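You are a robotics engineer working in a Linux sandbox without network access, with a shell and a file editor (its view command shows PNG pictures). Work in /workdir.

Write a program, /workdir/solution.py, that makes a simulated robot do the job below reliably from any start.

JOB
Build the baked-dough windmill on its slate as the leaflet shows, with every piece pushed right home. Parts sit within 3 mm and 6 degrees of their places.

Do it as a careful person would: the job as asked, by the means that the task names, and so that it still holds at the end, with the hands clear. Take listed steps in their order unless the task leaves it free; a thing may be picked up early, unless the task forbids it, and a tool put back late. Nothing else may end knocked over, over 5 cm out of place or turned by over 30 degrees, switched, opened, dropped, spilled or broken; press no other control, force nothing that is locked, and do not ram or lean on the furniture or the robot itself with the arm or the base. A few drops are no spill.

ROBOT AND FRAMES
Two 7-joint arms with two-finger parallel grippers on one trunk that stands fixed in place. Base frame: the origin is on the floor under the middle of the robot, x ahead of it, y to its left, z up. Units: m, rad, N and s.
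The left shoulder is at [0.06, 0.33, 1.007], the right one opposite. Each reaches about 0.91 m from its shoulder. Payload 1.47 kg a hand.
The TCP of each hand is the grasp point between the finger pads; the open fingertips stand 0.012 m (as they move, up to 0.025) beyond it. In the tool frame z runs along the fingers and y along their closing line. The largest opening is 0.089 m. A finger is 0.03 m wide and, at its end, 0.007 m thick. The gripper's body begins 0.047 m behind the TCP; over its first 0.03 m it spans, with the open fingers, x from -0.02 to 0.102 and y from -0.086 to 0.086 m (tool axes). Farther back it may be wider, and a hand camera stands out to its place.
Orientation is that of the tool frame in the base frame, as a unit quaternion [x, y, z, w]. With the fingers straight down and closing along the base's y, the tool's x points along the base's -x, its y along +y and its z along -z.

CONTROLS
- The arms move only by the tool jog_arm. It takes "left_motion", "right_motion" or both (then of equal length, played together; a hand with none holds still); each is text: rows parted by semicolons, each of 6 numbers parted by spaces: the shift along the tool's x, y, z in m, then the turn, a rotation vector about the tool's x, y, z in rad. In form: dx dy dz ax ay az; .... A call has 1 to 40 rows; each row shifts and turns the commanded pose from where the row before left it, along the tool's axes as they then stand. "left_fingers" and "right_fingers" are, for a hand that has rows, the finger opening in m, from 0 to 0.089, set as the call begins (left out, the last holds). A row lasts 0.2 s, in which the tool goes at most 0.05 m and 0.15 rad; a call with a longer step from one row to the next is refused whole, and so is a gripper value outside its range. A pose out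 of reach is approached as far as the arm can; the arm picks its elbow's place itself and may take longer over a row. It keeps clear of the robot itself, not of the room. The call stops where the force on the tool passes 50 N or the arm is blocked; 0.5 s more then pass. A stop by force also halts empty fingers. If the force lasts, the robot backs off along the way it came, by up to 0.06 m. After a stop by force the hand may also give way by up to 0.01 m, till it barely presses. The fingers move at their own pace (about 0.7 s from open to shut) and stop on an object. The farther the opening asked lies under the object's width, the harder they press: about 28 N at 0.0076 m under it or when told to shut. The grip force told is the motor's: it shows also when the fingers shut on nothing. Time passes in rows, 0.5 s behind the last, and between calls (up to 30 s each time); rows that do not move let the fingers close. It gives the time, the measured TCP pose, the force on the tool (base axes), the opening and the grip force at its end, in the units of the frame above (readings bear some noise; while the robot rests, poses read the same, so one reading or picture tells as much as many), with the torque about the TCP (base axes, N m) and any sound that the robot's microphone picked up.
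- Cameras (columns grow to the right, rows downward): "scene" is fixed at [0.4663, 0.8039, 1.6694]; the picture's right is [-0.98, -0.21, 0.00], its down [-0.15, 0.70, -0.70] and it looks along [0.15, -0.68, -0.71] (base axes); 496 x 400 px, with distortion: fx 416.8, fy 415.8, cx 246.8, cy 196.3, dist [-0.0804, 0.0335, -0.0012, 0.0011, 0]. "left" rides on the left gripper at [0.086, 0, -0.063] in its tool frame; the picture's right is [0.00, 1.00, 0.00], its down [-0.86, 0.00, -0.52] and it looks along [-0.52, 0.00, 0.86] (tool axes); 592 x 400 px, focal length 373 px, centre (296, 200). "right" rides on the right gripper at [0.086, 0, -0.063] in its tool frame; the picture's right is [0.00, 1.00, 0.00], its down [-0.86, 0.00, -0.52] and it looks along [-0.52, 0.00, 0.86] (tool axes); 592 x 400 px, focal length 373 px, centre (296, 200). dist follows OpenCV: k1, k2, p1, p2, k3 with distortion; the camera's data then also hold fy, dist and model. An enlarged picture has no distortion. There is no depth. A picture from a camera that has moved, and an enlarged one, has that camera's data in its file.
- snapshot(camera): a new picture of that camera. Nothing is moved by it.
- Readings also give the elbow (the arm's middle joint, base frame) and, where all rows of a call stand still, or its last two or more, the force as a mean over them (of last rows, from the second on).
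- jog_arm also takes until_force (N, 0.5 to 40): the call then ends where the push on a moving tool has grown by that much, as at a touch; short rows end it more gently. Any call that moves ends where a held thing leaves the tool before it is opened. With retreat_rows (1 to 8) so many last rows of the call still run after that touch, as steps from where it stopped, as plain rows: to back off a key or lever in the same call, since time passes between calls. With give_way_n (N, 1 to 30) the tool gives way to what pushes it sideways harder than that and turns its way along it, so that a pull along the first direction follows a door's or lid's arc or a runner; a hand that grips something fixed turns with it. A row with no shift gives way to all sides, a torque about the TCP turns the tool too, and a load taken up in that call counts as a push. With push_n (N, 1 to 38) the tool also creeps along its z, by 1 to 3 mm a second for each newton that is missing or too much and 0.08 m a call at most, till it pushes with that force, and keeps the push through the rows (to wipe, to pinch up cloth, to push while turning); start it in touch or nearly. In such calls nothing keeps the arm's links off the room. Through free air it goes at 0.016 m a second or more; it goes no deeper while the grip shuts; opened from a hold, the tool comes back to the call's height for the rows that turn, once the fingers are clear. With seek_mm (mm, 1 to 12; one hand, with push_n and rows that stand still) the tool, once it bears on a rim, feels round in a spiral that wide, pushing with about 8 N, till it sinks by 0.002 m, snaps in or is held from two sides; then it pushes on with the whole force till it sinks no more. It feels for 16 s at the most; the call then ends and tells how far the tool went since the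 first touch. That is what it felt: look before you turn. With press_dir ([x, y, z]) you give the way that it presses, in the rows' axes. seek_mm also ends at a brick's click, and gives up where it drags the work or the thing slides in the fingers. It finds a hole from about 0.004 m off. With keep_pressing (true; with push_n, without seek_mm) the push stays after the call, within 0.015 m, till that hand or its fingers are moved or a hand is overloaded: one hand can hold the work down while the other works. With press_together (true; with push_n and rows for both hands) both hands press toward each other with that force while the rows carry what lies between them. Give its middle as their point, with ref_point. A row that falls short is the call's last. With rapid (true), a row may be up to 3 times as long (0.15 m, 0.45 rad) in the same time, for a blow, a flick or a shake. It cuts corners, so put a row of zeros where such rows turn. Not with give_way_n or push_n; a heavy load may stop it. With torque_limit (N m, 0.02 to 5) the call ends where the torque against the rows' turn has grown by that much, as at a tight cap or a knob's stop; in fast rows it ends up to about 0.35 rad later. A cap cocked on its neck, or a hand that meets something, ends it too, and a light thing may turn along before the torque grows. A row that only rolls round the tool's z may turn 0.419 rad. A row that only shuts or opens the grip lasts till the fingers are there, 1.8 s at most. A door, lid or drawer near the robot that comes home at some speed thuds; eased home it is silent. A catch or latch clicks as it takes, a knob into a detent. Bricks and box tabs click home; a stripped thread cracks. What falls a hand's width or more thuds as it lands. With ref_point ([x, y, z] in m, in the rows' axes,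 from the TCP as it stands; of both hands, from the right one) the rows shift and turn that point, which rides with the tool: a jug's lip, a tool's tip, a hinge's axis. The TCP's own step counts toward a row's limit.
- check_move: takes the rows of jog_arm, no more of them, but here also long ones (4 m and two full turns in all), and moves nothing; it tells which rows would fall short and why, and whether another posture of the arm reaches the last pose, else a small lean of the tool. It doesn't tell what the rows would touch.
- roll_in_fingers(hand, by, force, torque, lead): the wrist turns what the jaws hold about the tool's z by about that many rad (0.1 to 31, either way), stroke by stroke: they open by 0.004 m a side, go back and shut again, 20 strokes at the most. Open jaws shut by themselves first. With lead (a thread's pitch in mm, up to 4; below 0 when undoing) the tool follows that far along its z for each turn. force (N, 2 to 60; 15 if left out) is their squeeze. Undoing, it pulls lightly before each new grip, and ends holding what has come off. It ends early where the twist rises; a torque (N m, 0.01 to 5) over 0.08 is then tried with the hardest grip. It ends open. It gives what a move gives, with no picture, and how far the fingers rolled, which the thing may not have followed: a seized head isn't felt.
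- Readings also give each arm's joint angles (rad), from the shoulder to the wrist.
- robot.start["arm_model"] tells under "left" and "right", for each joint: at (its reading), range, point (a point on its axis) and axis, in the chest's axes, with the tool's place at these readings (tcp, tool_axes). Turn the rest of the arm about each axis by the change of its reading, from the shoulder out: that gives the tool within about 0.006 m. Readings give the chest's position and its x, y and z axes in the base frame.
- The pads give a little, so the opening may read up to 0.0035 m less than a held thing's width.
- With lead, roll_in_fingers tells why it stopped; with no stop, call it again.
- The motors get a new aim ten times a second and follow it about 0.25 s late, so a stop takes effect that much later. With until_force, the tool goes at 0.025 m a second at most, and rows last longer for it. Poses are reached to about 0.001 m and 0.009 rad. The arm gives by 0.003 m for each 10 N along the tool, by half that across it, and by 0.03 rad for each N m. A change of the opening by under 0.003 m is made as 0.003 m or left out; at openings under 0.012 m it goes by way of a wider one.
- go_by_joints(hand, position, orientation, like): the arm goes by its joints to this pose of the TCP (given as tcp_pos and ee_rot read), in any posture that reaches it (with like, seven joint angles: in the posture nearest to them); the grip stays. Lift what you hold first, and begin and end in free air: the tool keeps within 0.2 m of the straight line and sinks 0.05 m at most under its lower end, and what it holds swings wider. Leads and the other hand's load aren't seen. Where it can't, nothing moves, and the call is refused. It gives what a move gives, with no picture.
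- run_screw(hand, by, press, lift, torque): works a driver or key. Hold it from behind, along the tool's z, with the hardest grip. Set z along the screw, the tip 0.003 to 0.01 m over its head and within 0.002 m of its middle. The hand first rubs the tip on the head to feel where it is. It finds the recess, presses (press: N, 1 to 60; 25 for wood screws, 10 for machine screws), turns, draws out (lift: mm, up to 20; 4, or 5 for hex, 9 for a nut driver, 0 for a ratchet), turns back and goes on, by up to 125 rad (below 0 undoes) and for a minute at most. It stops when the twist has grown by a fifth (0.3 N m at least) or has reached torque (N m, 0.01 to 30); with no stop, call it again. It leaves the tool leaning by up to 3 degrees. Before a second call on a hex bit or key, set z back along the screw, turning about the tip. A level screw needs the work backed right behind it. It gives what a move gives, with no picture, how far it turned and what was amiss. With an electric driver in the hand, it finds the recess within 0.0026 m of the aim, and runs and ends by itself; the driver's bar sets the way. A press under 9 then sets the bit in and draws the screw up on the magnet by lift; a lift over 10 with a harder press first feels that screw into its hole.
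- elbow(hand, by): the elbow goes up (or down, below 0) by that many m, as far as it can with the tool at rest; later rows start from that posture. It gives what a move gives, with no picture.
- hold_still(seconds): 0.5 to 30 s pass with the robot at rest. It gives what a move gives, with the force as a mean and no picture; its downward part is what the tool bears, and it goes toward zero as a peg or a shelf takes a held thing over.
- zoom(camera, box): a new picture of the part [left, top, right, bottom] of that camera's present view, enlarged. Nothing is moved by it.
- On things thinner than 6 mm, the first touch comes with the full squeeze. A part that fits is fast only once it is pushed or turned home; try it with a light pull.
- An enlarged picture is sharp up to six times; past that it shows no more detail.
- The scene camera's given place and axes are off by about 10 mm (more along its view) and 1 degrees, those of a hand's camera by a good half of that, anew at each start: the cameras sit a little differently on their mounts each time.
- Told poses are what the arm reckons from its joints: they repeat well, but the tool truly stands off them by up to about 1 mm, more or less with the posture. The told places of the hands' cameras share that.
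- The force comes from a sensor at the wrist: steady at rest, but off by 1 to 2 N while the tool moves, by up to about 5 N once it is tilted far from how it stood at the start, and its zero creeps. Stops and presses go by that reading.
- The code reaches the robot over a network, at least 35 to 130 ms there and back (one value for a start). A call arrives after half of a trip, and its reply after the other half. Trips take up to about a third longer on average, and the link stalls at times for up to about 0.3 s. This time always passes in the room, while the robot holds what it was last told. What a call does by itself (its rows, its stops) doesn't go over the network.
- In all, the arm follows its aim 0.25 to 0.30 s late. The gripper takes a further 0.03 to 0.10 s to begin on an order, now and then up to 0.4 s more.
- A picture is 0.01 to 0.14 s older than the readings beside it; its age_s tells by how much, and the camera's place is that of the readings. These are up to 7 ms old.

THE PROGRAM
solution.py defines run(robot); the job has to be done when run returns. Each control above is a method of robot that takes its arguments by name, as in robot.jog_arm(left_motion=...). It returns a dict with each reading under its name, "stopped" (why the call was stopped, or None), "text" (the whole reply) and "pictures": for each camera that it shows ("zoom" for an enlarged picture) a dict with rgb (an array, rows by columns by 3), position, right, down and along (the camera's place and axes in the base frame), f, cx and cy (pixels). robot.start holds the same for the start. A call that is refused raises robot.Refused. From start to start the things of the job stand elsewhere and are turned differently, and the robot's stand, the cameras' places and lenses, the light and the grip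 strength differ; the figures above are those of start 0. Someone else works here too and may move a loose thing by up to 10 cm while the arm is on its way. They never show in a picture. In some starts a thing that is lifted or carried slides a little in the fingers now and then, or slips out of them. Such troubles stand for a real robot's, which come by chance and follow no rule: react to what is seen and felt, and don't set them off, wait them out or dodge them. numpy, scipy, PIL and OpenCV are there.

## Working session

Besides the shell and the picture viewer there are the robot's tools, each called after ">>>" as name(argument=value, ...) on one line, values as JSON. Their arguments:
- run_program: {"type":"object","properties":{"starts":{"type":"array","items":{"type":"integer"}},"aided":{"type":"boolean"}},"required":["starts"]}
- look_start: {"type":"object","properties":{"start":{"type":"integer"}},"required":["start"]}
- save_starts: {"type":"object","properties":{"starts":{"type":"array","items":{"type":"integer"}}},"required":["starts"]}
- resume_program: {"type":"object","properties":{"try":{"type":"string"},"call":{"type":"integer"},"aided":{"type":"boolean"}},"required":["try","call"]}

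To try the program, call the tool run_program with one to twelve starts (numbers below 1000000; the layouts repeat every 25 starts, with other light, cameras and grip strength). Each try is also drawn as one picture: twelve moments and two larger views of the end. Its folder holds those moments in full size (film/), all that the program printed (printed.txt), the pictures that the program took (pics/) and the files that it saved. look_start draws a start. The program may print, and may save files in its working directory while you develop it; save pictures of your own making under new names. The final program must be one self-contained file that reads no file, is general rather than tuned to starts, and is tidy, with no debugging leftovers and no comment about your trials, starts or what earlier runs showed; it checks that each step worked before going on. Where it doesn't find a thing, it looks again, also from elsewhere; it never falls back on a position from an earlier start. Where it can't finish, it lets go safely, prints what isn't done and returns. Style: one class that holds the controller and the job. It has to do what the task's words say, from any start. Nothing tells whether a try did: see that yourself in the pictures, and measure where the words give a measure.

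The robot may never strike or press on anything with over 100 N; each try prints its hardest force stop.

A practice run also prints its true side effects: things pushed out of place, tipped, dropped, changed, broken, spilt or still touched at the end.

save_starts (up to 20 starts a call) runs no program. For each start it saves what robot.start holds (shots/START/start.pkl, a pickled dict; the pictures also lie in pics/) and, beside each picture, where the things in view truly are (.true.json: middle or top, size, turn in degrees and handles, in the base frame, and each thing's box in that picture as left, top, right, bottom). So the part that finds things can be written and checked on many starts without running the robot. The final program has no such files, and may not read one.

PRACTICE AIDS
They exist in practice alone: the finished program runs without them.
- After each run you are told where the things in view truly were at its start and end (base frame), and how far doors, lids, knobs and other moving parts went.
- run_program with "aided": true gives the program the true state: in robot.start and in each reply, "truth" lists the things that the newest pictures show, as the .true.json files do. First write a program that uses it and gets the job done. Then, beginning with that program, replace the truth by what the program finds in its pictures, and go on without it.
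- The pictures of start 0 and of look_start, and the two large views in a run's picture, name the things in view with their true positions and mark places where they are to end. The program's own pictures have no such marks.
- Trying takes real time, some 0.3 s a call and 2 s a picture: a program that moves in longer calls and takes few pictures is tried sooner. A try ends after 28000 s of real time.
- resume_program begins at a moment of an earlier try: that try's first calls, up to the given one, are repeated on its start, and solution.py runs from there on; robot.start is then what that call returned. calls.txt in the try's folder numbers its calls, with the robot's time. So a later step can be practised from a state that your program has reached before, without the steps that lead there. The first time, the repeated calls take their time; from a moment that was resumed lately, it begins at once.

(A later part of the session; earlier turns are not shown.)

```bash
cd /workdir && cut -c1-230 runs/019_start1/log.txt | grep -v TEXT | sed -n '1,200p'
```

```text
   5    16s  base [0.6 0.  0.8] err [1.9 0.8 0. ] y-89.1/-90 t0.0/0 [0.5s]
  11    35s  calibrated left [ 2.   1.3 -3.2] [ 0.5 -3.7  9.9] [0.  0.  0.2] err [0.9 1.7 0. ] y-89.7/-90 t0.0/0 [0.9s]
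  29    80s  calibrated right [-5.5 -0.1 11.9] [ 2.1 -8.8  2. ] [-1.4  1.8 -0.2] err [0.9 1.7 0. ] y-89.7/-90 t0.0/0 [0.9s]
  41   110s  hunt gallery deck 0.74 [ 550.8 -198.6  765.3] err [-0.  -0.2  0.3] y-0.3/-90 t0.4/0 [0.3s]
  41   110s  hunt dark sail 0.7 [671.7 311.6 757.2]  [0.6s]
  41   110s  hunt roof 0.67 [ 444.2 -153.7  775.6] err [ 0.4 -0.3 -0.4] y-177.3/-177 t0.2/0 [0.4s]
  41   110s  hunt large storey 0.7 [ 542.4 -334.3  772.8] err [-0.5  0.   0.8] y89.0/89 t0.2/0 [0.3s]
  41   110s  hunt medium storey 0.63 [ 425.3 -343.   772.8] err [-0.5  0.3  0.8] y59.9/-120 t0.3/0 [0.3s]
  41   110s  hunt small storey 0.72 [ 425.6 -250.1  772.4] err [-0.2  0.3  0.4] y-0.6/-90 t0.2/0 [0.3s]
  41   110s  hunt light sail 0.65 [ 675.6 -268.7  757.1]  [0.7s]
  41   110s  hunt two-window wall 0.66 [474.  365.5 787. ] err [-0.9 -1.1 -0. ] y90.0/-90 t0.3/0 [0.5s]
  41   110s  hunt door wall 0.69 [421.9 365.6 787.2] err [-1.  -1.   0.2] y89.9/-90 t0.3/0 [0.4s]
  41   110s  hunt one-window wall 0.62 [525.7 365.8 787.2] err [-1.2 -0.8  0.2] y90.4/-90 t0.1/0 [0.5s]
  41   110s  hunt one-window wall 0.5 [577.6 366.3 787.4] err [-1.2 -0.4  0.4] y90.7/-90 t0.1/0 [0.4s]
  41   110s  hunt picket fence 0.51 [473.8 255.4 777.6] err [-1.  -1.3 -0.4] y90.4/-90 t0.0/0 [0.8s]
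  41   110s  hunt picket fence 0.45 [526.1 255.5 778.4] err [-0.8 -1.2  0.4] y89.6/-90 t0.2/0 [0.6s]
  41   110s  hunt wheat sheaf 0.49 [577.9 229.6 792.4] err [-1.  -0.   0.4] y6.6/-90 t0.3/0 [0.4s]
  41   110s  hunt axle 0.58 [411.  -21.8 761.4]  [0.3s]
  41   110s  hunt hub cap 0.7 [413.9 170.  757.4]  [0.4s]
  41   110s  hunt flour sack 0.51 [455.8  70.1 774.1] err [-0.1 -0.5  1.1] y18.7/118 t0.5/0 [0.3s]
  41   110s  hunt flour sack 0.43 [479.3 140.2 773.4] err [-0.6 -0.4  0.4] y12.0/-146 t0.7/0 [0.2s]
  41   110s  hunt doorstep 0.61 [389.2 434.4 763.4] err [-1.7 -1.2  0.4] y-173.1/-173 t2.1/0 [0.8s]
  41   110s  hunt finial 0.41 [578.1 285.9 774.3]  [0.4s]
  41   110s  ==== MOUNT two-window wall real 147
  41   110s   route two-window wall left final 0.57 w 8 z src [0.0, -0.0, -1.0] dst [-0.0, 0.0, -1.0] [0.1s]
  43   126s    spot two-window wall 0.62 moved [0.3 0.9] err [-0.8 -1.  -0.3] y90.8/-90 t0.2/0 [0.1s]
  45   130s    free  [473.4 369.9 818. ] F [-0.5, 0.1, 0.3] M [0.02, -0.07, -0.02]
  48   136s   picked True o 0.0071 F 19.2 [0.2s]
  51   159s    watch ['left', 'right'] [ 0.9  0.1 -0.4] [1.2s]
  53   159s    reg2 mill 0.82 [-0.5 -0.2 -0.9][-0.   0.  -0.1] | two-window wall 0.69 [ 0.   0.3 -0.9][-0.  -0.7  0.2] err [-0.4 -0.4  0.9] y90.0/90 t0.6/0
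  55   164s    free  [672.4  17.4 825.5] F [-1.9, 0.4, 4.6] M [0.17, -0.03, -0.01]
  55   164s    let go two-window wall [-1.9, 0.4, 4.6] None [672.4  21.3 794.3]
  59   169s     reg2 mill 0.78 [-0.5  0.  -0.8][ 0.   0.1 -0.1] | two-window wall 0.63 [ 0.2 -0.3  0.4][ 0.1 -0.5  0.1] err [-0.3 -0.   0.8] y-89.7/90 t0.5/0
  59   169s     reg2 mill 0.78 [-0.5  0.  -0.8][ 0.   0.1 -0.1] | two-window wall 0.63 [ 0.2 -0.3  0.4][ 0.1 -0.5  0.1] err [-0.3 -0.   0.8] y-89.7/90 t0.5/0
  59   169s    VERIFIED two-window wall
  59   169s  ==== MOUNT door wall real 228
  59   169s   route door wall left final 0.74 w 8 z src [0.0, 0.0, -1.0] dst [-0.0, 0.0, -1.0] [0.2s]
  64   191s    spot door wall 0.53 moved [0.6 0.9] err [-1.2 -0.5  0. ] y90.3/-90 t0.5/0 [0.1s]
  66   196s    free  [422.2 369.8 817.4] F [-0.6, -0.1, 0.1] M [0.03, -0.09, -0.02]
  69   200s   picked True o 0.0077 F 19.9 [0.4s]
  73   227s    watch ['left', 'right'] [ 0.9  0.1 -0.4] [1.9s]
  75   227s    reg2 mill 0.69 [-0.3  0.3 -0.5][ 0.   0.  -0.1] | door wall 0.64 [-0.8  0.  -1.2][-0.1 -0.6 -0. ] err [-0.9 -0.   0.8] y90.6/90 t0.4/0
  77   231s    free  [600.1  17.9 824.7] F [-1.8, 1.0, 5.8] M [0.33, -0.01, 0.04]
  77   231s    let go door wall [-1.8, 1.0, 5.8] None [600.1  21.2 794.3]
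  81   236s     reg2 mill 0.67 [-0.5  0.2 -0.5][ 0.1 -0.  -0.1] | door wall 0.59 [0.7 0.1 0.4][-0.   0.3 -0.3] err [0.2 0.1 0.8] y-90.0/90 t0.3/0
  81   236s     reg2 mill 0.67 [-0.5  0.2 -0.5][ 0.  -0.  -0.1] | door wall 0.59 [0.7 0.1 0.5][ 0.   0.3 -0.3] err [0.2 0.1 0.9] y-90.1/90 t0.3/0
  81   236s    VERIFIED door wall
  81   236s  ==== MOUNT one-window wall real 317
  81   236s   route one-window wall left final 0.27 w 8 z src [-0.0, -0.0, -1.0] dst [-0.0, -0.0, -1.0] [0.2s]
  86   259s    spot one-window wall 0.61 moved [0.4 0.8] err [-1.3 -0.1  0.7] y90.1/-90 t0.5/0 [0.1s]
  88   264s    free  [577.3 367.1 818.7] F [-0.8, 0.2, 0.3] M [-0.02, -0.13, -0.02]
  91   270s   picked True o 0.0071 F 19.5 [0.6s]
  93   283s    watch ['left', 'right'] [ 0.4  0.8 -0.5] [0.5s]
  95   283s    reg2 mill 0.65 [-0.4 -0.1 -0.7][ 0.1  0.1 -0. ] | one-window wall 0.64 [-0.5 -0.2 -0.7][0.  0.8 0.4] err [-1.3  0.3  1.4] y-179.8/-180 t0.9/1
  97   292s    STOP  [636.7  57.  826.3] F [-0.6, 0.0, 0.4] M [0.02, -0.05, -0.01]
  97   292s    let go one-window wall [-0.6, 0.0, 0.4] by force [636.   57.2 795.3]
 101   296s     reg2 mill 0.55 [-0.3 -0.1 -0.6][0.2 0.1 0. ] | one-window wall 0.60 [ 0.5 -0.2  0. ][ 0.5 -0.2  0.3] err [-0.6  0.2  0.4] y0.6/-180 t0.5/0
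 101   296s     reg2 mill 0.55 [-0.3 -0.1 -0.6][0.2 0.1 0. ] | one-window wall 0.60 [ 0.5 -0.2  0. ][ 0.5 -0.2  0.3] err [-0.6  0.2  0.4] y0.6/-180 t0.5/0
 101   296s    VERIFIED one-window wall
 101   296s  ==== MOUNT one-window wall real 401
 101   296s   route one-window wall left final 0.28 w 8 z src [-0.0, -0.0, -1.0] dst [-0.0, -0.0, -1.0] [0.0s]
 106   315s    spot one-window wall 0.64 moved [0.9 0.5] err [-1.2 -0.2  0.9] y90.3/-90 t0.5/0 [0.1s]
 108   320s    free  [525.7 367.1 819.2] F [-0.5, 0.3, 0.2] M [-0.04, -0.07, 0.0]
 111   324s   picked True o 0.0077 F 19.1 [0.4s]
 113   337s    watch ['left', 'right'] [ 0.4  0.8 -0.5] [0.5s]
 115   337s    reg2 mill 0.55 [-0.6 -0.3 -1.2][ 0.1  0.2 -0.2] | one-window wall 0.57 [-1.7 -0.3 -0.5][ 0.   0.3 -0.1] err [-1.3  0.3  1.4] y-179.7/180 t0.4/0
 117   342s    STOP  [638.1 -15.8 877.6] F [-0.8, -0.1, 1.7] M [0.01, -0.14, 0.0]
 120   343s    reg2 mill 0.54 [-0.5 -0.5 -0.7][ 0.   0.1 -0.1] | one-window wall 0.66 [-0.6 -0.3  0.2][-0.   0.6 -0.1] err [-0.4  0.5  0.5] y-179.8/180 t0.4/0
 122   352s    STOP  [636.8 -15.1 826.8] F [-0.7, 0.3, 0.5] M [-0.02, -0.1, 0.0]
 122   352s    let go one-window wall [-0.7, 0.3, 0.5] by force [636.2 -15.2 795.5]
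 126   356s     reg2 mill 0.54 [-0.6 -0.6 -1. ][ 0.2  0.1 -0.1] | one-window wall 0.68 [ 0.1 -0.2 -0.3][-0.9  0.1  0. ] err [-0.8  0.6  0.1] y0.3/180 t0.9/0
 126   356s     reg2 mill 0.54 [-0.6 -0.6 -1. ][ 0.2  0.1 -0.1] | one-window wall 0.68 [ 0.1 -0.2 -0.3][-0.8  0.1  0. ] err [-0.8  0.6  0.1] y0.3/180 t0.8/0
 126   356s    VERIFIED one-window wall
 126   356s  ==== MOUNT flour sack real 477
 126   356s   route flour sack right final 1.18 w 30 z src [0.01, 0.0, -1.0] dst [-0.0, -0.0, -1.0] [0.9s]
 131   375s    spot flour sack 0.39 moved [2.  0.4] err [-0.7 -0.6 -0.7] y21.4/118 t0.1/0 [0.1s]
 133   380s    free  [456.7  68.6 792.4] F [-0.4, -0.1, -0.2] M [0.01, -0.06, 0.0]
 136   385s   picked True o 0.0285 F 8.7 [0.4s]
 139   400s    watch ['right', 'left'] [ 1.  -0.  -0.3] [0.4s]
 141   400s    reg2 mill 0.63 [-1.  -0.4 -0.5][-0.1  0.  -0.5] | flour sack 0.68 [ 0.5  0.8 -1.2][-0.1  1.1  0.2] err [0.5 0.3 0.2] y-119.5/126 t1.4/0
 144   402s    reg2 mill 0.63 [-0.8 -0.5 -0.6][-0.2  0.  -0.4] | flour sack 0.69 [ 0.7  0.9 -1. ][-0.1  1.1  0.2] err [-0.3  0.3  0.6] y-119.8/126 t0.2/1
 146   407s    free  [669.4 -69.3 804.4] F [-1.4, 0.1, 5.0] M [-0.03, -0.08, 0.0]
 146   407s    let go flour sack [-1.4, 0.1, 5.0] None [667.7 -68.1 784.2]
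 150   411s     reg2 mill 0.62 [-0.6 -0.3 -0.2][-0.1  0.1 -0.5] | flour sack 0.57 [0.6 0.4 1.4][ 0.3 -0.4  1.3] err [0.  0.7 1.3] y-88.4/126 t0.5/0
 150   411s     reg2 mill 0.62 [-0.6 -0.3 -0.2][-0.1  0.1 -0.5] | flour sack 0.57 [0.6 0.4 1.4][ 0.3 -0.4  1.5] err [0.  0.7 1.3] y-88.2/126 t0.5/0
 150   411s    VERIFIED flour sack
 150   411s  ==== MOUNT flour sack real 551
 150   411s   route flour sack right final 1.17 w 30 z src [0.01, 0.01, -1.0] dst [-0.0, -0.0, -1.0] [1.6s]
 156   437s    spot flour sack 0.41 moved [0.6 0.8] err [-0.2  0.   0.3] y0.2/-146 t0.1/0 [0.1s]
 158   442s    free  [482.1 138.8 792.6] F [-0.6, 0.3, 0.0] M [-0.05, -0.1, 0.01]
 161   447s   picked True o 0.0285 F 7.4 [0.4s]
 164   463s    watch ['right', 'left'] [ 0.9 -0.2 -0.3] [0.4s]
 166   463s    reg2 mill 0.62 [-0.3  0.1 -0.3][-0.   0.2 -0.6] | flour sack 0.62 [ 0.3  0.7 -0.1][-0.1  1.1 -0. ] err [-0.1  0.5  0.7] y-133.8/-145 t1.1/0
 169   465s    reg2 mill 0.59 [-0.3  0.1 -0.4][ 0.   0.1 -0.3] | flour sack 0.67 [ 0.2  0.8 -0. ][-0.   1.1  0. ] err [-0.1 -0.1  0. ] y-134.8/-145 t0.2/1
 171   470s    STOP  [610.6 -69.1 804.8] F [-0.6, -0.1, 0.6] M [-0.03, -0.08, 0.0]
 171   470s    let go flour sack [-0.6, -0.1, 0.6] by force [608.4 -67.9 785.3]
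 175   473s     reg2 mill 0.61 [-0.3 -0.1 -0.2][-0.2  0.2 -0.5] | flour sack 0.57 [-0.1  0.1  1.1][-0.3 -0.1  0.1] err [0.3 0.1 1. ] y-89.7/-146 t0.3/0
 175   473s     reg2 mill 0.61 [-0.3 -0.1 -0.2][-0.2  0.2 -0.5] | flour sack 0.57 [-0.1  0.1  1.2][-0.3 -0.2  0.1] err [0.3 0.1 1.1] y-89.7/-146 t0.3/0
 175   473s    VERIFIED flour sack
 175   473s  ==== MOUNT doorstep real 627
 175   473s   route doorstep left final 2.65 w 36 z src [0.0, -0.04, -1.0] dst [-0.0, 0.0, -1.0] [0.4s]
 180   497s    spot doorstep 0.37 moved [0.6 2.7] err [-1.9 -0.7  0.2] y-172.8/-173 t0.8/0 [0.1s]
 182   502s    free  [387.1 448.5 788.9] F [-0.5, -0.1, 0.3] M [0.03, -0.07, 0.0]
 185   507s   picked True o 0.0341 F 9.3 [0.4s]
 187   520s    watch ['left', 'right'] [ 0.   0.9 -0.4] [0.4s]
 189   520s    reg2 mill 0.54 [-0.1  0.1 -0.8][ 0.   0.4 -0.1] | doorstep 0.75 [-0.2  0.2  0.4][0.3 1.  0. ] err [ 0.1 -0.4  0. ] y-89.7/-90 t1.6/1
 192   522s    reg2 mill 0.54 [-0.2 -0.1 -0.7][ 0.   0.3 -0.1] | doorstep 0.57 [-0.4 -0.   0.5][ 0.3 -2.1 -2.3] err [-0.8  0.   0.3] y-87.4/-90 t3.0/1
 195   523s    reg2 mill 0.55 [-0.2 -0.3 -0.8][ 0.   0.5 -0.1] | doorstep 0.62 [-0.2  0.   0.4][ 0.2 -2.5 -1.3] err [-0.   0.2  0. ] y-90.5/-92 t0.5/2
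 197   528s    free  [568.7  21.9 801.7] F [-2.9, 1.4, 5.3] M [-0.05, 0.02, -0.01]
 197   528s    let go doorstep [-2.9, 1.4, 5.3] None [583.6  21.6 776.4]
 201   532s     reg2 mill 0.57 [-0.1  0.1 -1. ][ 0.1  0.6 -0.1] | doorstep 0.56 [-0.5  0.6  0.1][-0.4 -3.  -1.5] err [-0.5  0.5  0.3] y-91.2/-91 t3.0/0
 201   532s     reg2 mill 0.57 [-0.1  0.1 -1. ][ 0.1  0.6 -0.1] | doorstep 0.57 [-0.5  0.6  0.1][-0.3 -3.1 -1.4] err [-0.5  0.5  0.3] y-91.2/-91 t3.1/0
 201   532s    VERIFIED doorstep
 201   532s  ==== MOUNT wheat sheaf real 701
 201   532s   route wheat sheaf left final 0.61 w 40 z src [-0.0, -0.0, -1.0] dst [-0.0, 0.0, -1.0] [0.1s]
 204   540s    !! spot the wheat sheaf is not where it was
 204   540s   !! pick the wheat sheaf is not where it was
 204   540s   seek wheat sheaf
 211   563s    hunt wheat sheaf 0.27 [578.  228.2 795.9] err [-0.8 -1.4  3.9] y-3.6/-90 t8.2/0 [0.5s]
 211   563s    hunt wheat sheaf 0.28 [578.7 228.  792.1] err [-0.1 -1.6  0.1] y14.4/-90 t0.2/0 [0.7s]
 211   563s   route wheat sheaf left final 0.68 w 40 z src [-0.09, -0.11, -0.99] dst [-0.0, 0.0, -1.0] [0.1s]
 213   571s    spot wheat sheaf 0.33 moved [3.  6.6] err [1.5 0.3 4.6] y-4.4/-90 t7.7/0 [0.1s]
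 215   576s    free  [586.6 230.7 841.9] F [-0.1, 0.1, 0.4] M [0.02, -0.02, 0.0]
 218   581s   picked True o 0.0381 F 6.9 [0.2s]
 221   596s    watch ['left', 'right'] [ 0.7  0.6 -0.4] [0.5s]
 223   596s    reg2 mill 0.46 [0.  0.1 0. ][ 0.2 -0.  -0.1] | wheat sheaf 0.56 [-2.1 -0.5  4.3][ 0.2  7.6 -0. ] err [-1.1  0.9  0.1] y165.7/-100 t7.4/8
 226   598s    reg2 mill 0.43 [-0.2 -0.2  0. ][ 0.3  0.  -0.1] | wheat sheaf 0.56 [-2.2 -0.5  4.4][ 0.1  7.2 -0.1] err [-0.4 -0.   0.2] y165.4/-100 t0.2/1
 228   602s    free  [648.9 109.  850.1] F [-0.3, 0.4, 4.4] M [0.01, 0.02, -0.01]
 228   602s    let go wheat sheaf [-0.3, 0.4, 4.4] None [643.8 110.4 804.5]
 232   606s     reg2 mill 0.48 [ 0.  -0.4  0.3][ 0.2 -0.1 -0.1] | wheat sheaf 0.55 [0.1 0.2 0.4][-0.7  0.6 -1. ] err [-0.3  0.3  0.4] y-90.8/-101 t0.9/0
 232   606s     reg2 mill 0.48 [ 0.  -0.4  0.2][ 0.2 -0.1 -0.1] | wheat sheaf 0.55 [0.2 0.2 0.4][-0.7  0.6 -1.2] err [-0.3  0.3  0.4] y-90.9/-101 t0.9/0
 232   606s    VERIFIED wheat sheaf
 232   606s  ==== MOUNT picket fence real 780
 232   606s   route picket fence left final 0.2 w 8 z src [0.0, -0.0, -1.0] dst [-0.0, 0.0, -1.0] [0.2s]
 236   624s    spot picket fence 0.51 moved [6.2 0.7] err [-0.9  5.   0.5] y90.0/-90 t0.7/0 [0.1s]
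 236   624s   picked False o 0.0167 F 0.0 [0.3s]
 236   624s   route picket fence left final 0.2 w 8 z src [0.01, -0.01, -1.0] dst [-0.0, 0.0, -1.0] [0.1s]
 238   625s    spot picket fence 0.47 moved [7.6 0.5] err [-0.7 12.7  0.8] y90.0/-90 t0.2/0 [0.1s]
 238   625s   picked False o 0.0167 F 0.0 [0.1s]
 238   625s   route picket fence left final 0.2 w 8 z src [0.0, -0.0, -1.0] dst [-0.0, 0.0, -1.0] [0.1s]
 240   626s    spot picket fence 0.54 moved [12.   0.6] err [-0.9  0.7 -0.1] y90.2/-90 t0.4/0 [0.1s]
 240   626s   picked False o 0.0167 F 0.0 [0.1s]
 240   626s   route picket fence left final 0.2 w 8 z src [-0.01, 0.0, -1.0] dst [-0.0, 0.0, -1.0] [0.1s]
 242   628s    spot picket fence 0.5 moved [10.6  0.9] err [-1.  11.2  0.9] y90.4/-90 t0.5/0 [0.1s]
 242   628s   picked False o 0.0167 F 0.0 [0.1s]
 242   628s  !! mount the picket fence could not be mounted
 243   636s  END 8 real 810
```

```bash
cd /workdir && cat src/e_hunt.py; cat dev/r.py dev/g1.py
```

```text
# ---------------------------------------------------------------- finding things

# Brightness, redness and yellowness (logarithms) against the dough of the base, with their spreads.
COLOURS = {'brown': [(-0.2, -0.03, 0.07), (0.55, 0.1, 0.19)], 'gold': [(0.25, -0.26, 0.31), (0.55, 0.11, 0.055)],
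           'dark': [(-0.55, -0.05, -0.08), (0.4, 0.12, 0.15)], 'flour': [(0.45, -0.36, 0.21), (0.5, 0.08, 0.055)],
           'slate': [(-0.6, -0.38, 0.1), (0.45, 0.12, 0.11)], 'board': [(0.5, -0.35, 0.21), (0.35, 0.05, 0.05)],
           'wood': [(0.25, -0.19, 0.2), (0.4, 0.07, 0.06)]}
USUAL_DOUGH = np.array([135.0, 80.0, 46.0])
ASPECTS = directions(160).astype(np.float32)
UNKNOWN = 0.4


def tint(rgb, dough):
    red, green, blue = np.moveaxis(np.log((rgb + 5) / (dough + 5)), -1, 0)
    return np.stack([(red + green + blue) / 3, red - green, green - blue - 1.3 * (red - green)], axis=-1)


def colour_match(tints, colour):
    mean, spread = np.array(COLOURS[colour], np.float32)
    return np.exp(-0.25 * length((tints - mean) / spread) ** 3)


def shadow_of(view, others):
    """The part of a picture that the fingers and other things take up."""
    mask = np.zeros(view.size[::-1], np.uint8)
    for form, frame, margin in [*view.screens, *others]:
        local = inv(camera(view)) @ frame
        for body in form.solids if margin >= 0 else ():
            points = apply(local, body.corners)
            if points[:, 2].min() > 0.01:
                hull = cv2.convexHull(pixels(view, points).round().astype(np.int32))
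                cv2.fillConvexPoly(mask, hull, 1)
                cv2.polylines(mask, [hull], True, 1, max(1, round(2 * margin * view.focal / points[:, 2].mean())))
    return mask


def evidence(view, shadow, slack):
    """Maps of a picture, in hundredths above or below not knowing: edges in eight directions, spread by slack pixels, then the colours."""
    if view.maps is None:
        slopes = [cv2.Sobel(view.image, cv2.CV_32F, *axis) / 8 for axis in ((1, 0), (0, 1))]
        across = np.array([length(-np.sin(a) * slopes[0] + np.cos(a) * slopes[1]) for a in np.arange(8, dtype=np.float32) * np.pi / 8])
        contrast = np.maximum(across - np.roll(across, 4, axis=0), 1e-3) / (view.image.mean(axis=2) + 30)
        tints = tint(view.image, np.float32(view.lenses[view.hand].dough))
        edges, colours, view.maps = 1 / (1 + (0.06 / contrast) ** 2), [colour_match(tints, c) for c in COLOURS], []
        for _ in range(4):
            near = [cv2.GaussianBlur(cv2.dilate(e, cv2.getStructuringElement(cv2.MORPH_CROSS, (3, 3))), (0, 0), 0.7) for e in edges]
            view.maps.append(np.int8(100 * (np.array([1.15 * n - 0.4 * cv2.blur(n, (13, 13)) for n in near] + colours) - UNKNOWN)))
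            edges = [cv2.dilate(e, np.ones((2, 2), np.uint8), anchor=(0, 0))[::2, ::2] for e in edges]
            colours = [cv2.resize(c, edges[0].shape[::-1], interpolation=cv2.INTER_AREA) for c in colours]
    level = int(np.clip(np.log2(slack / 1.1), 0, 3))
    clear = np.pad(shadow[::2 ** level, ::2 ** level][1:-1, 1:-1] == 0, 1)
    return view.maps[level] * clear


def looked_up(view, maps, layers, columns, rows):
    scale = np.float32(maps.shape[2] / view.size[0])
    columns, rows = (np.clip((at + np.float32(0.5)) * scale, 0, size - 1).astype(np.int32) for at, size in zip((columns, rows), maps.shape[:0:-1]))
    return maps.take((layers * maps.shape[1] + rows) * maps.shape[2] + columns) * np.float32(0.01)


def spread_over(index, weights, count):
    """A fixed number of picks, each as often as its weight asks."""
    return index[np.searchsorted(np.cumsum(weights) / weights.sum(), (np.arange(count) + 0.5) / count)] if len(index) else np.zeros(count, int)


def aspects(form):
    """For each direction of view: 40 edge points that a shape shows, 16 coloured points, points just along those edges; and the colours."""
    if form.aspects is None:
        rows = []
        for way in ASPECTS:
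            eye = form.middle + 0.3 * way
            edge, face = outline(form, eye, 140), np.flatnonzero(form.normals @ way > 0.1)
            face = spread_over(face, form.normals[face] @ way, 40)
            face = face[~hides(form, form.skin[face], eye)]
            edge, face = spread_over(edge, length(np.cross(form.along[edge], way)) + 1e-6, 40), spread_over(face, np.ones(len(face)), 16)
            points = np.vstack([form.points[edge], form.skin[face], form.points[edge] + MM * form.along[edge]])
            rows.append((np.insert(points, 3, 1, axis=1).T, [8 + list(COLOURS).index(c) for c in form.colours[face]]))
        form.aspects = [np.array(part, kind) for part, kind in zip(zip(*rows), (np.float32, np.int32))]
    return form.aspects


def likeness(view, shadow, form, frames, step):
    """How much a picture speaks for (above zero) or against a shape at each of many poses, good to about a step."""
    points, layers = aspects(form)
    back, marks = np.float32(inv(camera(view))), np.zeros(len(frames))
    lens = np.float32([[view.focal, 0, view.centre[0], 0], [0, view.focal, view.centre[1], 0], [0, 0, 1, 0]]) @ back
    middles = (np.float32(frames).reshape(-1, 4) @ np.float32([*form.middle, 1])).reshape(-1, 4)
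    x, y, depth = lens @ middles.T
    reach = 0.5 * form.radius * view.focal
    shown = np.flatnonzero((depth > 0.05) & (np.minimum(x, y) > -reach) & (x < view.size[0] * depth + reach) & (y < view.size[1] * depth + reach))
    if len(shown):
        maps = evidence(view, shadow, 0.6 * step * view.focal / np.median(depth[shown]))
        for rows in np.array_split(shown, len(shown) // 1000 + 1):
            some = np.float32(frames[rows])
            which = (np.einsum('nij,ni->nj', some[:, :3, :3], np.float32(camera(view)[:3, 3]) - middles[rows, :3]) @ ASPECTS.T).argmax(axis=1)
            x, y, depth = (lens @ some @ points[which]).swapaxes(0, 1)
            x, y = x / depth, y / depth
            slant = np.int32(np.arctan2(y[:, 56:] - y[:, :40], x[:, 56:] - x[:, :40]) * np.float32(8 / np.pi) + np.float32(8.5)) & 7
            found = looked_up(view, maps, np.hstack([slant, layers[which]]), x[:, :56], y[:, :56])
            edges, colours = found[:, :40].mean(axis=1), found[:, 40:].mean(axis=1)
            marks[rows] = 0.4 * edges + 0.2 * colours + 0.4 * np.minimum(edges, colours)
    return marks


def grain(form):
    """The step in which a shape is looked for."""
    return np.clip(form.radius / 7, 4 * MM, 8 * MM)


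def unlike(kind, frames, count, apart):
    """Of many poses, the numbers of the first few of which no two put the piece in nearly the same place."""
    probes = kind.form.middle + kind.form.radius * np.vstack([0 * X, X, Y, Z]) * 0.7
    kept, left, points = [], np.arange(len(frames)), apply(frames, probes)
    while len(left) and len(kept) < count:
        kept.append(left[0])
        twins = apply(frames[left[0]] @ kind.alike, probes)
        near = length(points[left, 0] - twins[0, 0]) < 2 * apart
        near[near] = length(points[left[near], None] - twins).max(axis=2).min(axis=1) < apart
        left = left[~near]
    return np.array(kept)


def search(views, kind, frames, spread, others):
    """The poses, best first with their marks, that grow out of many guesses when they are laid on the pictures."""
    form, step, spread = kind.form, grain(kind.form), np.asarray(spread)
    shadows = [shadow_of(view, others) for view in views]
    for share, count in ((1, 40), (0.5, 16), (0.25, 5)):
        marks = sum(likeness(view, shadow, form, frames, share * step) for view, shadow in zip(views, shadows))
        order = np.argsort(-marks)[:3000]
        order = order[unlike(kind, frames[order], count, step * 1.2)]
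        best = np.float64(frames[order])
        jitter = RANDOM.normal(size=(len(best), 50, 6)) * np.minimum(spread, 0.5 * share * step / np.array([1, 1, 1, *[form.radius] * 3]))
        frames = np.vstack([best, *nudged(best[:, None], apply(best, form.middle[None]), jitter)])
    fits = []
    for frame in best[marks[order] >= marks[order[0]] - 0.4 * abs(marks[order[0]])]:
        middles = np.array([apply(inv(camera(view)) @ frame, form.middle) for view in views])
        nearest = [views[i] for i in np.argsort(middles[:, 2]) if in_picture(views[i], pixels(views[i], middles[i]), -10)][:5]
        reach = np.clip(0.3 * step * views[0].focal / middles[:, 2].mean(), 2.5, 8)
        frame, mark, _ = refine(nearest, form, pose(frame[:3, 3], turn_of(frame)), np.minimum(spread, [3 * MM] * 3 + [0.15] * 3), (reach, 0.7 * reach, 2, 1.5), others)
        fits.append((colouring(nearest, form, frame, others) * mark, frame))
    return sorted(fits, key=lambda fit: -fit[0])


def colours_seen(view, form, frame, others):
    """The picture's colours on the skin of a shape, and the colours that it has there."""
    points = apply(frame, form.skin)
    seen = (unit(camera(view)[:3, 3] - points) * (form.normals @ frame[:3, :3].T)).sum(axis=1) > 0.3
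    seen[seen] = unhidden(view, points[seen], [*view.screens, *others, (form, frame, -0.05 * MM)])
    spots = pixels(view, apply(inv(camera(view)), points[seen]))
    return sampled(view.image, spots) if len(spots) else np.zeros((0, 3)), form.colours[seen]


def colouring(views, form, frame, others):
    """How well the colours fit (0 to 1)."""
    marks = [[0]]
    for view in views:
        rgb, colours = colours_seen(view, form, frame, others)
        marks += [colour_match(tint(rgb[colours == c], view.lenses[view.hand].dough), c) for c in set(colours)]
    return min(1, np.concatenate(marks).mean() / 0.6)


def headings(kind, stance):
    """A stance turned every way about the vertical, as finely as the search needs."""
    folds = max(1, np.sum(kind.alike[:, :3, :3] @ stance[2, :3] @ stance[2, :3] > 0.999))
    count = int(np.ceil(2 * np.pi / folds * length(apply(stance, kind.form.corners - kind.form.middle)[:, :2]).max() / (1.3 * grain(kind.form))))
    return spin(Z, np.arange(count) * 360 / folds / count) @ stance


def likely_spots(views, form, spots, ground, others):
    """Spots, the likeliest first, over which the pictures show edges and the colours of a shape."""
    names, counts = np.unique(form.colours, return_counts=True)
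    layers = [8 + list(COLOURS).index(name) for name in names[counts > 0.2 * counts.sum()]]
    middles, marks, seen = np.column_stack([spots, ground(spots) + min(np.ptp(form.corners[:, 2]) / 2, 0.02)]), 0, 0.7
    for view in views:
        points, shadow = apply(inv(camera(view)), middles), shadow_of(view, others)
        size = np.clip(np.median(np.ptp(form.corners, axis=0)), 0.016, 0.04) * view.focal / max(0.05, np.median(points[:, 2]))
        maps = evidence(view, shadow, size / 5)
        span = (max(3, round(size * maps.shape[2] / view.size[0])),) * 2
        clear = maps.any(axis=0)
        edges, colours = (cv2.blur(np.float32(maps[rows].max(axis=0) + 100 * UNKNOWN) * clear, span) for rows in (slice(8), layers))
        shown = np.minimum(edges / 50, 1) * np.minimum(colours / 70, 1) ** 2
        marks = marks + looked_up(view, (100 * shown * clear)[None], 0, *pixels(view, points).T)
        seen = seen + looked_up(view, 100 * clear[None], 0, *pixels(view, points).T)
    return spots[np.argsort(-marks / seen)[:max(1, np.sum(marks > 0.08 * seen))]]


def lying(form, turns, spots, ground):
    """Poses of a shape, in given turns, resting at the first of some spots."""
    spots = spots[:max(1, 50000 // len(turns))]
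    frames = np.repeat(np.float32(turns @ pose(-form.middle))[:, None], len(spots), axis=1)
    for row in frames:
        feet = apply(row[0], form.feet)
        feet = feet[np.argsort(feet[:, 2])[:max(4, min(24, np.sum(feet[:, 2] < feet[:, 2].min() + 13 * MM)))]]
        row[:, :3, 3] += np.column_stack([spots, (ground(spots[:, None] + feet[:, :2]) - feet[:, 2]).max(axis=1)])
    return frames.reshape(-1, 4, 4)


def on_board(spots):
    return np.full(spots.shape[:-1], TABLE + 0.012)


def spots_within(low, high, step):
    return np.stack(np.meshgrid(*(np.arange(a, b, step) for a, b in zip(low, high)), indexing='ij'), axis=-1)


def find_board(views, around, top):
    """The pale board under everything: its shape and pose."""
    spots = spots_within(around - [0.4, 0.6], around + [0.3, 0.6], 2 * MM)
    pale = seen = 0
    for view in views:
        where = pixels(view, apply(inv(camera(view)), np.insert(spots, 2, top, axis=-1)))
        clear = in_picture(view, where) & (sampled(np.float32(shadow_of(view, [])), where)[..., 0] < 0.5)
        pale = pale + clear * colour_match(tint(sampled(view.image, where), view.lenses[view.hand].dough), 'board')
        seen = seen + clear
    mask = cv2.morphologyEx(np.uint8(pale > 0.35 * seen), cv2.MORPH_OPEN, np.ones((3, 3), np.uint8))
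    _, labels, stats, _ = cv2.connectedComponentsWithStats(mask)
    patches = 1 + np.flatnonzero(stats[1:, cv2.CC_STAT_AREA] > 0.1 * stats[1:, cv2.CC_STAT_AREA].max())
    centre, size, angle = cv2.minAreaRect(np.float32(spots[np.isin(labels, patches)] / MM))
    return shape([block(*np.add(size, 1), (-12, 0), 'board')], spacing=6), pose([*np.multiply(centre, MM), top], Z * angle * DEG)
# replay helpers
import sys,pickle,time,json,glob; sys.path.insert(0,'dev')
from sol import *
from PIL import Image
exec(open('dev/hooks.py').read().split("def dump(")[0])
class Dummy:
    class Refused(Exception): pass
    start=pickle.load(open('shots/1/start.pkl','rb'))
_K=kit()
import sol; sol.kit=lambda:_K
def world(path):
    s=pickle.load(open(path,'rb')); w=Windmill(Dummy); restore(w,s); w.now=s['now']; d=path.rsplit('/',1)[0]
    V=[]; calls=[int(l.split()[0]) for l in open(d+'/calls.txt') if l.split()[-1] in('snapshot','zoom')] if glob.glob(d+'/calls.txt') else [4,7,9,11,13,15,17,19,21,25,27,29,31,33,35,37,39]
    files=sorted((f for f in glob.glob(d+'/pics/*.png') if '/000_' not in f),key=lambda f:int(f.rsplit('/',1)[1].split('_')[0])); files=dict(zip(calls[::-1],files[::-1]))
    for i in s.get('views',[]):
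        f=files[i['n']]; p=json.load(open(f[:-3]+'json')); p['rgb']=np.array(Image.open(f).convert('RGB'))
        v=view_of(p,i['hand'],i['opening'],w.lenses); v.screens.append((gripper(*[round(i['oo']/MM)]*2),i['other'],2*MM)); v.rgb=p['rgb']; V.append(v)
    w.all=[w.base,w.rack,w.board]+w.pieces
    return w,V,s
def draw(v,items,scale=1.5,crop=None,gamma=0.75,colour=(0,255,255)):
    im=cv2.resize((255*(v.rgb/255.)**gamma).astype(np.uint8),None,fx=scale,fy=scale,interpolation=cv2.INTER_CUBIC); allp=[]
    for form,frame,others in items:
        s=sighting(v,form,frame,others)
        if not len(s.points): continue
        uv=pixels(v,apply(inv(camera(v))@frame,s.points)); allp.append(uv)
        for u in uv: cv2.circle(im,tuple(np.round(((u+.5)*scale-.5)*16).astype(int)),11,colour,-1,cv2.LINE_AA,4)
    if crop and allp:
        c=(np.vstack(allp).min(0)+np.vstack(allp).max(0))/2*scale; im=cv2.getRectSubPix(im,crop,tuple(map(float,c)))
    elif crop: im=np.zeros((crop[1],crop[0],3),np.uint8)
    return im
def sheet(ims,cols,name='dev/v.png'):
    ims=[cv2.resize(i,ims[0].shape[1::-1]) for i in ims]; ims=list(ims)+[np.zeros_like(ims[0])]*(-len(ims)%cols)
    cv2.imwrite(name,np.vstack([np.hstack(ims[i:i+cols]) for i in range(0,len(ims),cols)])[...,::-1])
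def terr(w,t,T):
    c=[(length(w.middle(t)-x['centre']),x) for x in T or [] if TN.get(x['name'],x['name'])==t.name]
    return min(c,key=lambda a:a[0]) if c else (None,None)
# overlay of register results: g1.py run/sNNNN_reg.pkl ... [-2 second views only] [-r raw]
from r import *
CAP=[]
H=open('dev/hooks.py').read(); SPY=SimpleNamespace(truth=[]); LOG=print
exec(H[H.index('def vs_truth'):H.index('def wrap(')]); exec(H[H.index('def a_reg'):H.index("wrap('register'")])
_ag=sol.agreement
def ag(seen,frames): CAP.extend(zip(seen,frames)); return _ag(seen,frames)
sol.agreement=ag
def overlay(v,scale=1.6,raw=False):
    im=cv2.resize((255*(v.rgb/255.)**.75).astype(np.uint8),None,fx=scale,fy=scale,interpolation=cv2.INTER_CUBIC)
    for k,(s,f) in enumerate([c for c in CAP if c[0].view is v and len(c[0].points) and not raw]):
        uv,n=projected(v,apply(f,s.points),s.along@f[:3,:3].T); off,cl=nearest_edges(v,uv,n,1.5); good=cl*np.exp(-(off/1.3)**2)>.3
        for u,g in zip(uv,good): cv2.circle(im,tuple(np.round(((u+.5)*scale-.5)*16).astype(int)),14,(0,255,255) if g else (255,0,255),-1,cv2.LINE_AA,4)
    return im
if __name__=='__main__':
    ims=[]
    for p in [a for a in sys.argv[1:] if a[0]!='-']:
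        w,V,s=world(p); th=[w.all[i] for i in s['i']]; CAP.clear()
        about,lee,*more=s['args'] if 'args' in s else (w.middle(th[-1]),[IN_HAND if th[-1].hand else LOOSE])
        if 'args' not in s: th=th[-1:]
        SPY.truth=s['truth']; a_reg(w,w.register(V,about,th,lee,*more),0,0,V,about,th)
        ims+=[overlay(v,raw='-r' in sys.argv) for v in V['-2' in sys.argv:]]
    sheet(ims,2)
```

```bash
cd /workdir && for s in 100 103; do echo "== $s"; cut -c1-200 runs/019_start$s/log.txt | grep -v TEXT | grep -v "1[01].s  hunt"; done; echo == 105; cut -c1-200 runs/019_start105/log.txt | grep -v TEXT | sed -n '1,40p' | grep -E "wall|calib|base|watch"
```

```text
== 100
   5    16s  base [ 0.8 -0.1  0.8] err [ 2.5 -5.1  0. ] y-90.1/-90 t0.0/0 [0.5s]
  11    33s  calibrated left [-4.1  6.1 -6.9] [10.   3.1  1.7] [ 0.   0.  -3.7] err [ 1.7 -2.5  0. ] y-90.2/-90 t0.0/0 [0.9s]
  29    78s  calibrated right [ -4.7   4.3 -12. ] [ 0.9 10.   2.4] [ 1.4 -1.9 -1.4] err [ 1.7 -2.5  0. ] y-90.2/-90 t0.0/0 [0.9s]
  41   106s  ==== MOUNT two-window wall real 132
  41   106s   route two-window wall left SLOT 0.63 w 8 z src [-0.0, 0.26, -0.96] dst [-0.0, -0.26, -0.97] [0.2s]
  43   122s    spot two-window wall 0.64 moved [2.7 0.6] err [-0.1 -1.6  0.1] y90.4/-90 t0.3/0 [0.1s]
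  45   127s    free  [625.2 256.9 826.4] F [0.1, 0.2, -0.2] M [-0.03, 0.01, 0.01]
  48   132s   picked True o 0.0073 F 6.2 [0.2s]
  52   154s    watch ['left', 'right'] [ 0.9  0.2 -0.5] [0.5s]
  54   154s    reg2 mill 0.77 [-0.4  0.9 -0.4][-0.1 -0.3  0. ] | two-window wall 0.64 [-3.2  0.5  0.7][-0.1 -0.1 -0.1] err [-0.2 -0.3  0.5] y-90.0/90 t0.2/0
  57   156s    reg2 mill 0.71 [-0.5  1.3 -0. ][-0.  -0.3 -0. ] | two-window wall 0.65 [-3.1  0.8  0.5][-0.3  0.  -0.7] err [ 0.2 -0.5 -0.1] y-89.3/90 t0.4/0
  59   161s    free  [691.6  -2.2 834.8] F [-1.3, 0.7, 4.8] M [0.08, 0.09, 0.0]
  59   161s    let go two-window wall [-1.3, 0.7, 4.8] None [691.5  -6.3 795.5]
  63   164s     reg2 mill 0.75 [-0.5  0.7 -0.9][-0.1 -0.4  0.1] | two-window wall 0.67 [ 0.5 -0.5  0.5][ 0.2 -0.2 -0.5] err [ 0.8 -0.3  0.9] y-90.7/89 t0.3/0
  63   164s     reg2 mill 0.75 [-0.5  0.7 -0.9][-0.1 -0.4  0.1] | two-window wall 0.67 [ 0.5 -0.5  0.5][ 0.3 -0.2 -0.5] err [ 0.8 -0.3  0.9] y-90.7/89 t0.3/0
  63   164s    VERIFIED two-window wall
  63   164s   route two-window wall right final 2.02 w 80 z src [0.5, -0.0, -0.87] dst [0.5, -0.0, -0.87] [0.0s]
  67   181s    spot two-window wall 0.48 moved [16.4  1.1] err [ -8.6 -13.6   0.4] y-91.0/89 t0.7/0 [0.1s]
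  67   181s   picked False o 0.0889 F 0.0 [0.3s]
  67   181s   route two-window wall right final 2.03 w 80 z src [0.49, -0.01, -0.87] dst [0.5, -0.0, -0.87] [0.0s]
  69   182s    spot two-window wall 0.55 moved [8.9 0.9] err [  0.  -15.4   0.6] y-90.7/89 t0.2/0 [0.1s]
  69   182s   picked False o 0.0889 F 0.0 [0.1s]
  69   182s   route two-window wall right final 2.05 w 80 z src [0.5, -0.0, -0.86] dst [0.5, -0.0, -0.87] [0.0s]
  71   184s    spot two-window wall 0.44 moved [2.4 0.5] err [ -0.3 -13.    0.4] y-90.8/89 t0.3/0 [0.1s]
  73   188s    STOP  [683.6 -20.8 835.5] F [-0.8, -0.4, 1.2] M [0.06, -0.09, -0.02]
  73   188s   !! pick the fingers met something on the way to the two-window wall
  73   188s    let go None [-0.8, -0.4, 1.2] by force None
  75   192s  !! mount the two-window wall could not be mounted
  77   199s  END 0 real 261
== 103
   5    15s  base [0.8 0.  0.8] err [ 1.  -0.8  0. ] y-90.0/-90 t0.0/0 [0.6s]
  11    30s  calibrated left [ 2.5 -0.  -1.4] [-0.1 -6.9 -0.7] [ 0.  0. -1.] err [ 0.9 -0.5  0. ] y-90.0/-90 t0.0/0 [0.9s]
  29    73s  calibrated right [ -1.5   2.2 -13.5] [ 4.9  3.3 -9.5] [3.1 0.2 1.9] err [ 0.9 -0.5  0. ] y-90.0/-90 t0.0/0 [0.9s]
  41    99s  hunt gallery deck 0.68 [ 701.1 -200.7  765.4] err [ 0.2 -0.2  0.4] y-0.0/-90 t0.1/0 [0.3s]
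  41    99s  hunt dark sail 0.71 [822.8 309.6 757.1]  [0.6s]
  41    99s  hunt roof 0.68 [ 576.2 -140.3  776. ] err [ 0.3 -0.8  0. ] y-0.2/0 t0.4/0 [0.4s]
  41    99s  hunt large storey 0.5 [ 721.  -335.6  773.6] err [ 0.1 -0.1  1.6] y0.3/-90 t0.6/0 [0.3s]
  41    99s  hunt medium storey 0.65 [ 591.4 -338.3  774. ] err [0.5 0.2 2. ] y-14.8/-16 t0.2/0 [0.3s]
  41    99s  hunt small storey 0.55 [ 576.3 -252.5  773.8] err [0.4 0.1 1.8] y-0.2/-90 t0.2/0 [0.3s]
  41    99s  hunt light sail 0.63 [ 826.2 -270.1  757.5]  [0.4s]
  41    99s  hunt two-window wall 0.7 [625.1 364.3 787.2] err [ 0.2 -0.2  0.2] y90.1/-90 t0.3/0 [0.4s]
  41    99s  hunt door wall 0.49 [573.  364.6 787.7] err [0.1 0.1 0.7] y90.2/-90 t0.2/0 [0.4s]
  41    99s  hunt one-window wall 0.51 [677.  364.6 787.1] err [0.1 0.1 0.1] y90.2/-90 t0.2/0 [0.5s]
  41    99s  hunt one-window wall 0.36 [728.8 364.8 787.3] err [-0.1  0.4  0.3] y90.5/-90 t0.3/0 [0.4s]
  41    99s  hunt picket fence 0.53 [625.2 254.5 778.3] err [0.3 0.1 0.3] y90.0/-90 t0.3/0 [0.4s]
  41    99s  hunt picket fence 0.49 [677.1 254.6 777.9] err [ 0.2  0.1 -0.1] y89.9/-90 t0.5/0 [0.3s]
  41    99s  hunt wheat sheaf 0.56 [729.3 227.6 792.3] err [0.4 0.2 0.3] y3.9/-90 t0.4/0 [0.3s]
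  41    99s  hunt axle 0.73 [578.1  -8.5 761.6]  [0.3s]
  41    99s  hunt hub cap 0.74 [612.1 118.7 756.7]  [0.4s]
  41    99s  hunt flour sack 0.59 [631.7  68.2 773.6] err [-0.2 -0.3  0.6] y-14.2/-18 t0.1/0 [0.3s]
  41    99s  hunt flour sack 0.5 [556.  171.5 773.2] err [0.1 0.  0.2] y11.0/-117 t0.1/0 [0.2s]
  41    99s  hunt doorstep 0.65 [570.3 254.6 768. ] err [-0.6  0.1  0. ] y-89.8/-90 t0.3/0 [0.5s]
  41    99s  hunt finial 0.46 [728.8 283.3 774.5]  [0.3s]
  41    99s  ==== MOUNT two-window wall real 130
  41    99s   route two-window wall left SLOT 0.31 w 8 z src [0.0, -0.01, -1.0] dst [-0.0, 0.0, -1.0] [0.2s]
  43   114s    spot two-window wall 0.69 moved [0.3 0.8] err [0.1 0.1 0.1] y89.9/-90 t0.5/0 [0.1s]
  45   119s    free  [625.  367.8 819.5] F [-0.1, 0.2, 0.3] M [-0.03, 0.0, 0.0]
  48   124s   picked True o 0.0076 F 6.3 [0.2s]
  50   141s    watch ['left', 'right'] [ 0.9 -0.2 -0.3] [0.7s]
  52   141s    reg2 mill 0.64 [ 0.   0.2 -0.1][-0.1 -0.1  0.1] | two-window wall 0.67 [ 0.7 -0.4  3.7][-0.   1.   0.1] err [0.2 0.2 0.4] y89.8/90 t1.3/1
  55   143s    reg2 mill 0.62 [-0.1  0.1 -0.2][ 0. -0.  0.] | two-window wall 0.62 [ 0.6 -0.2  4.3][-0.1  0.7 -0. ] err [ 0.1 -0.3  0.4] y90.3/90 t0.2/0
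  57   147s    free  [691.1  88.6 832.3] F [-0.9, 1.3, 5.6] M [0.02, 0.06, -0.01]
  57   147s    let go two-window wall [-0.9, 1.3, 5.6] None [691.2  92.5 800. ]
  61   151s     reg2 mill 0.62 [-0.1  0.1 -0.4][ 0.  -0.1  0.1] | two-window wall 0.64 [ 0.4  0.3 -0.1][ 0.1  0.3 -0.1] err [-0.7  0.3  0.3] y-90.1/90 t0.4/0
  61   151s     reg2 mill 0.63 [-0.1  0.1 -0.4][ 0.  -0.1  0. ] | two-window wall 0.64 [ 0.4  0.4 -0.1][ 0.1  0.4 -0.1] err [-0.7  0.3  0.3] y-90.0/90 t0.4/0
  61   151s    VERIFIED two-window wall
  61   151s   route two-window wall left final 2.68 w 80 z src [0.5, 0.0, -0.87] dst [0.5, 0.0, -0.87] [0.0s]
  66   177s    spot two-window wall 0.63 moved [14.9  0.5] err [ -0.6 -15.    0.2] y-90.3/90 t0.3/0 [0.1s]
  66   177s   picked False o 0.0889 F 0.1 [0.8s]
  66   177s   route two-window wall left final 2.65 w 80 z src [0.5, 0.0, -0.87] dst [0.5, 0.0, -0.87] [0.0s]
  68   178s    spot two-window wall 0.52 moved [9.3 0.3] err [-0.5 -5.7  0.3] y-90.6/90 t0.3/0 [0.1s]
  68   178s   picked False o 0.0889 F 0.1 [0.1s]
  68   178s   route two-window wall left final 2.67 w 80 z src [0.5, -0.0, -0.87] dst [0.5, 0.0, -0.87] [0.0s]
  70   180s    spot two-window wall 0.56 moved [6.6 0.6] err [-0.4  0.9  0.7] y-89.9/90 t0.2/0 [0.1s]
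  70   180s   picked False o 0.0889 F 0.1 [0.1s]
  70   180s  !! mount the two-window wall could not be mounted
  71   186s  END 0 real 254
== 105
   5    16s  base [ 0.7 -0.   0.8] err [-2.8 -6.7  0. ] y-90.1/-90 t0.0/0 [0.5s]
  11    34s  calibrated left [ -3.7  -1.4 -10. ] [-2.6 -5.5 -2.9] [0.  0.  0.5] err [ 0.1 -0.3  0. ] y-90.0/-90 t0.0/0 [0.9s]
  29    79s  calibrated right [ 1.  -0.  -1.4] [ 6.5 -0.6 -0.7] [2.2 0.5 0.3] err [ 0.1 -0.3  0. ] y-90.0/-90 t0.0/0 [0.9s]
  41   109s  hunt two-window wall 0.61 [472.6 314.5 787.1] err [-51.6  -0.2   0.1] y89.8/-90 t0.2/0 [0.4s]
  41   109s  hunt door wall 0.61 [524.4 314.5 787.6] err [52.3 -0.3  0.6] y89.9/-90 t0.2/0 [0.5s]
  41   109s  hunt one-window wall 0.67 [576.2 314.7 787.5] err [ 0.1 -0.   0.5] y89.9/-90 t0.2/0 [0.4s]
  41   109s  hunt one-window wall 0.47 [628.1 314.7 787.7] err [ 0.  -0.1  0.7] y89.9/-90 t0.2/0 [0.3s]
  41   109s  ==== MOUNT two-window wall real 142
  41   109s   route two-window wall left final 1.17 w 8 z src [0.0, 0.5, -0.86] dst [0.0, -0.5, -0.87] [0.2s]
  43   125s    spot two-window wall 0.5 moved [6.3 0.3] err [-51.5  -6.4  -0.5] y90.0/-90 t0.3/0 [0.1s]
  43   125s   route two-window wall left final 1.16 w 8 z src [-0.0, 0.5, -0.86] dst [0.0, -0.5, -0.87] [0.0s]
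  45   126s    spot two-window wall 0.53 moved [4.2 1.1] err [-52.2 -10.6  -0. ] y91.1/-90 t0.4/0 [0.1s]
  54   157s    watch ['left', 'right'] [ 0.9  0.1 -0.4] [0.5s]
  56   157s    reg2 mill 0.81 [0.5 0.2 0. ][ 0.  0. -0.] | two-window wall 0.39 [ 1.8  0.3 -2.9][ 0.7  0.4 -2. ] err [ 197.9 -340.8   36.2] y-88.6/-90 t1.5/0
  59   159s    reg2 mill 0.83 [ 0.6 -0.3  0.1][ 0.1  0.  -0. ] | two-window wall 0.39 [ 0.5  0.  -2.6][ 0.1  0.4 -0.6] err [ 197.1 -346.    23. ] y-90.5/-90 t1.1/0
  62   160s    reg2 mill 0.83 [0.5 0.  0.3][ 0.1  0.  -0. ] | two-window wall 0.35 [ 0.7  0.1 -3.2][ 0.2  1.4 -0.2] err [ 196.8 -345.2   24.4] y-90.3/-90 t0.8/0
  67   166s    reg2 mill 0.83 [ 0.3 -0.1  0.4][ 0.1  0.  -0. ] | two-window wall 0.36 [ 0.4 -0.  -3.3][ 0.2  1.5 -1. ] err [ 196.5 -344.8   27.1] y-89.3/-90 t0.7/0
  72   171s    reg2 mill 0.83 [0.5 0.1 0.1][ 0.1  0.1 -0. ] | two-window wall 0.39 [ 0.9  0.1 -2.7][ 0.2  0.3 -0.5] err [ 197.  -345.1   27. ] y-90.3/-90 t1.3/0
  75   172s    reg2 mill 0.83 [ 0.5 -0.2  0.1][ 0.1  0.  -0. ] | two-window wall 0.40 [ 0.8  0.1 -2.7][ 0.2  0.5 -0.5] err [ 197.4 -345.9   23.9] y-90.3/-90 t0.1/0
```

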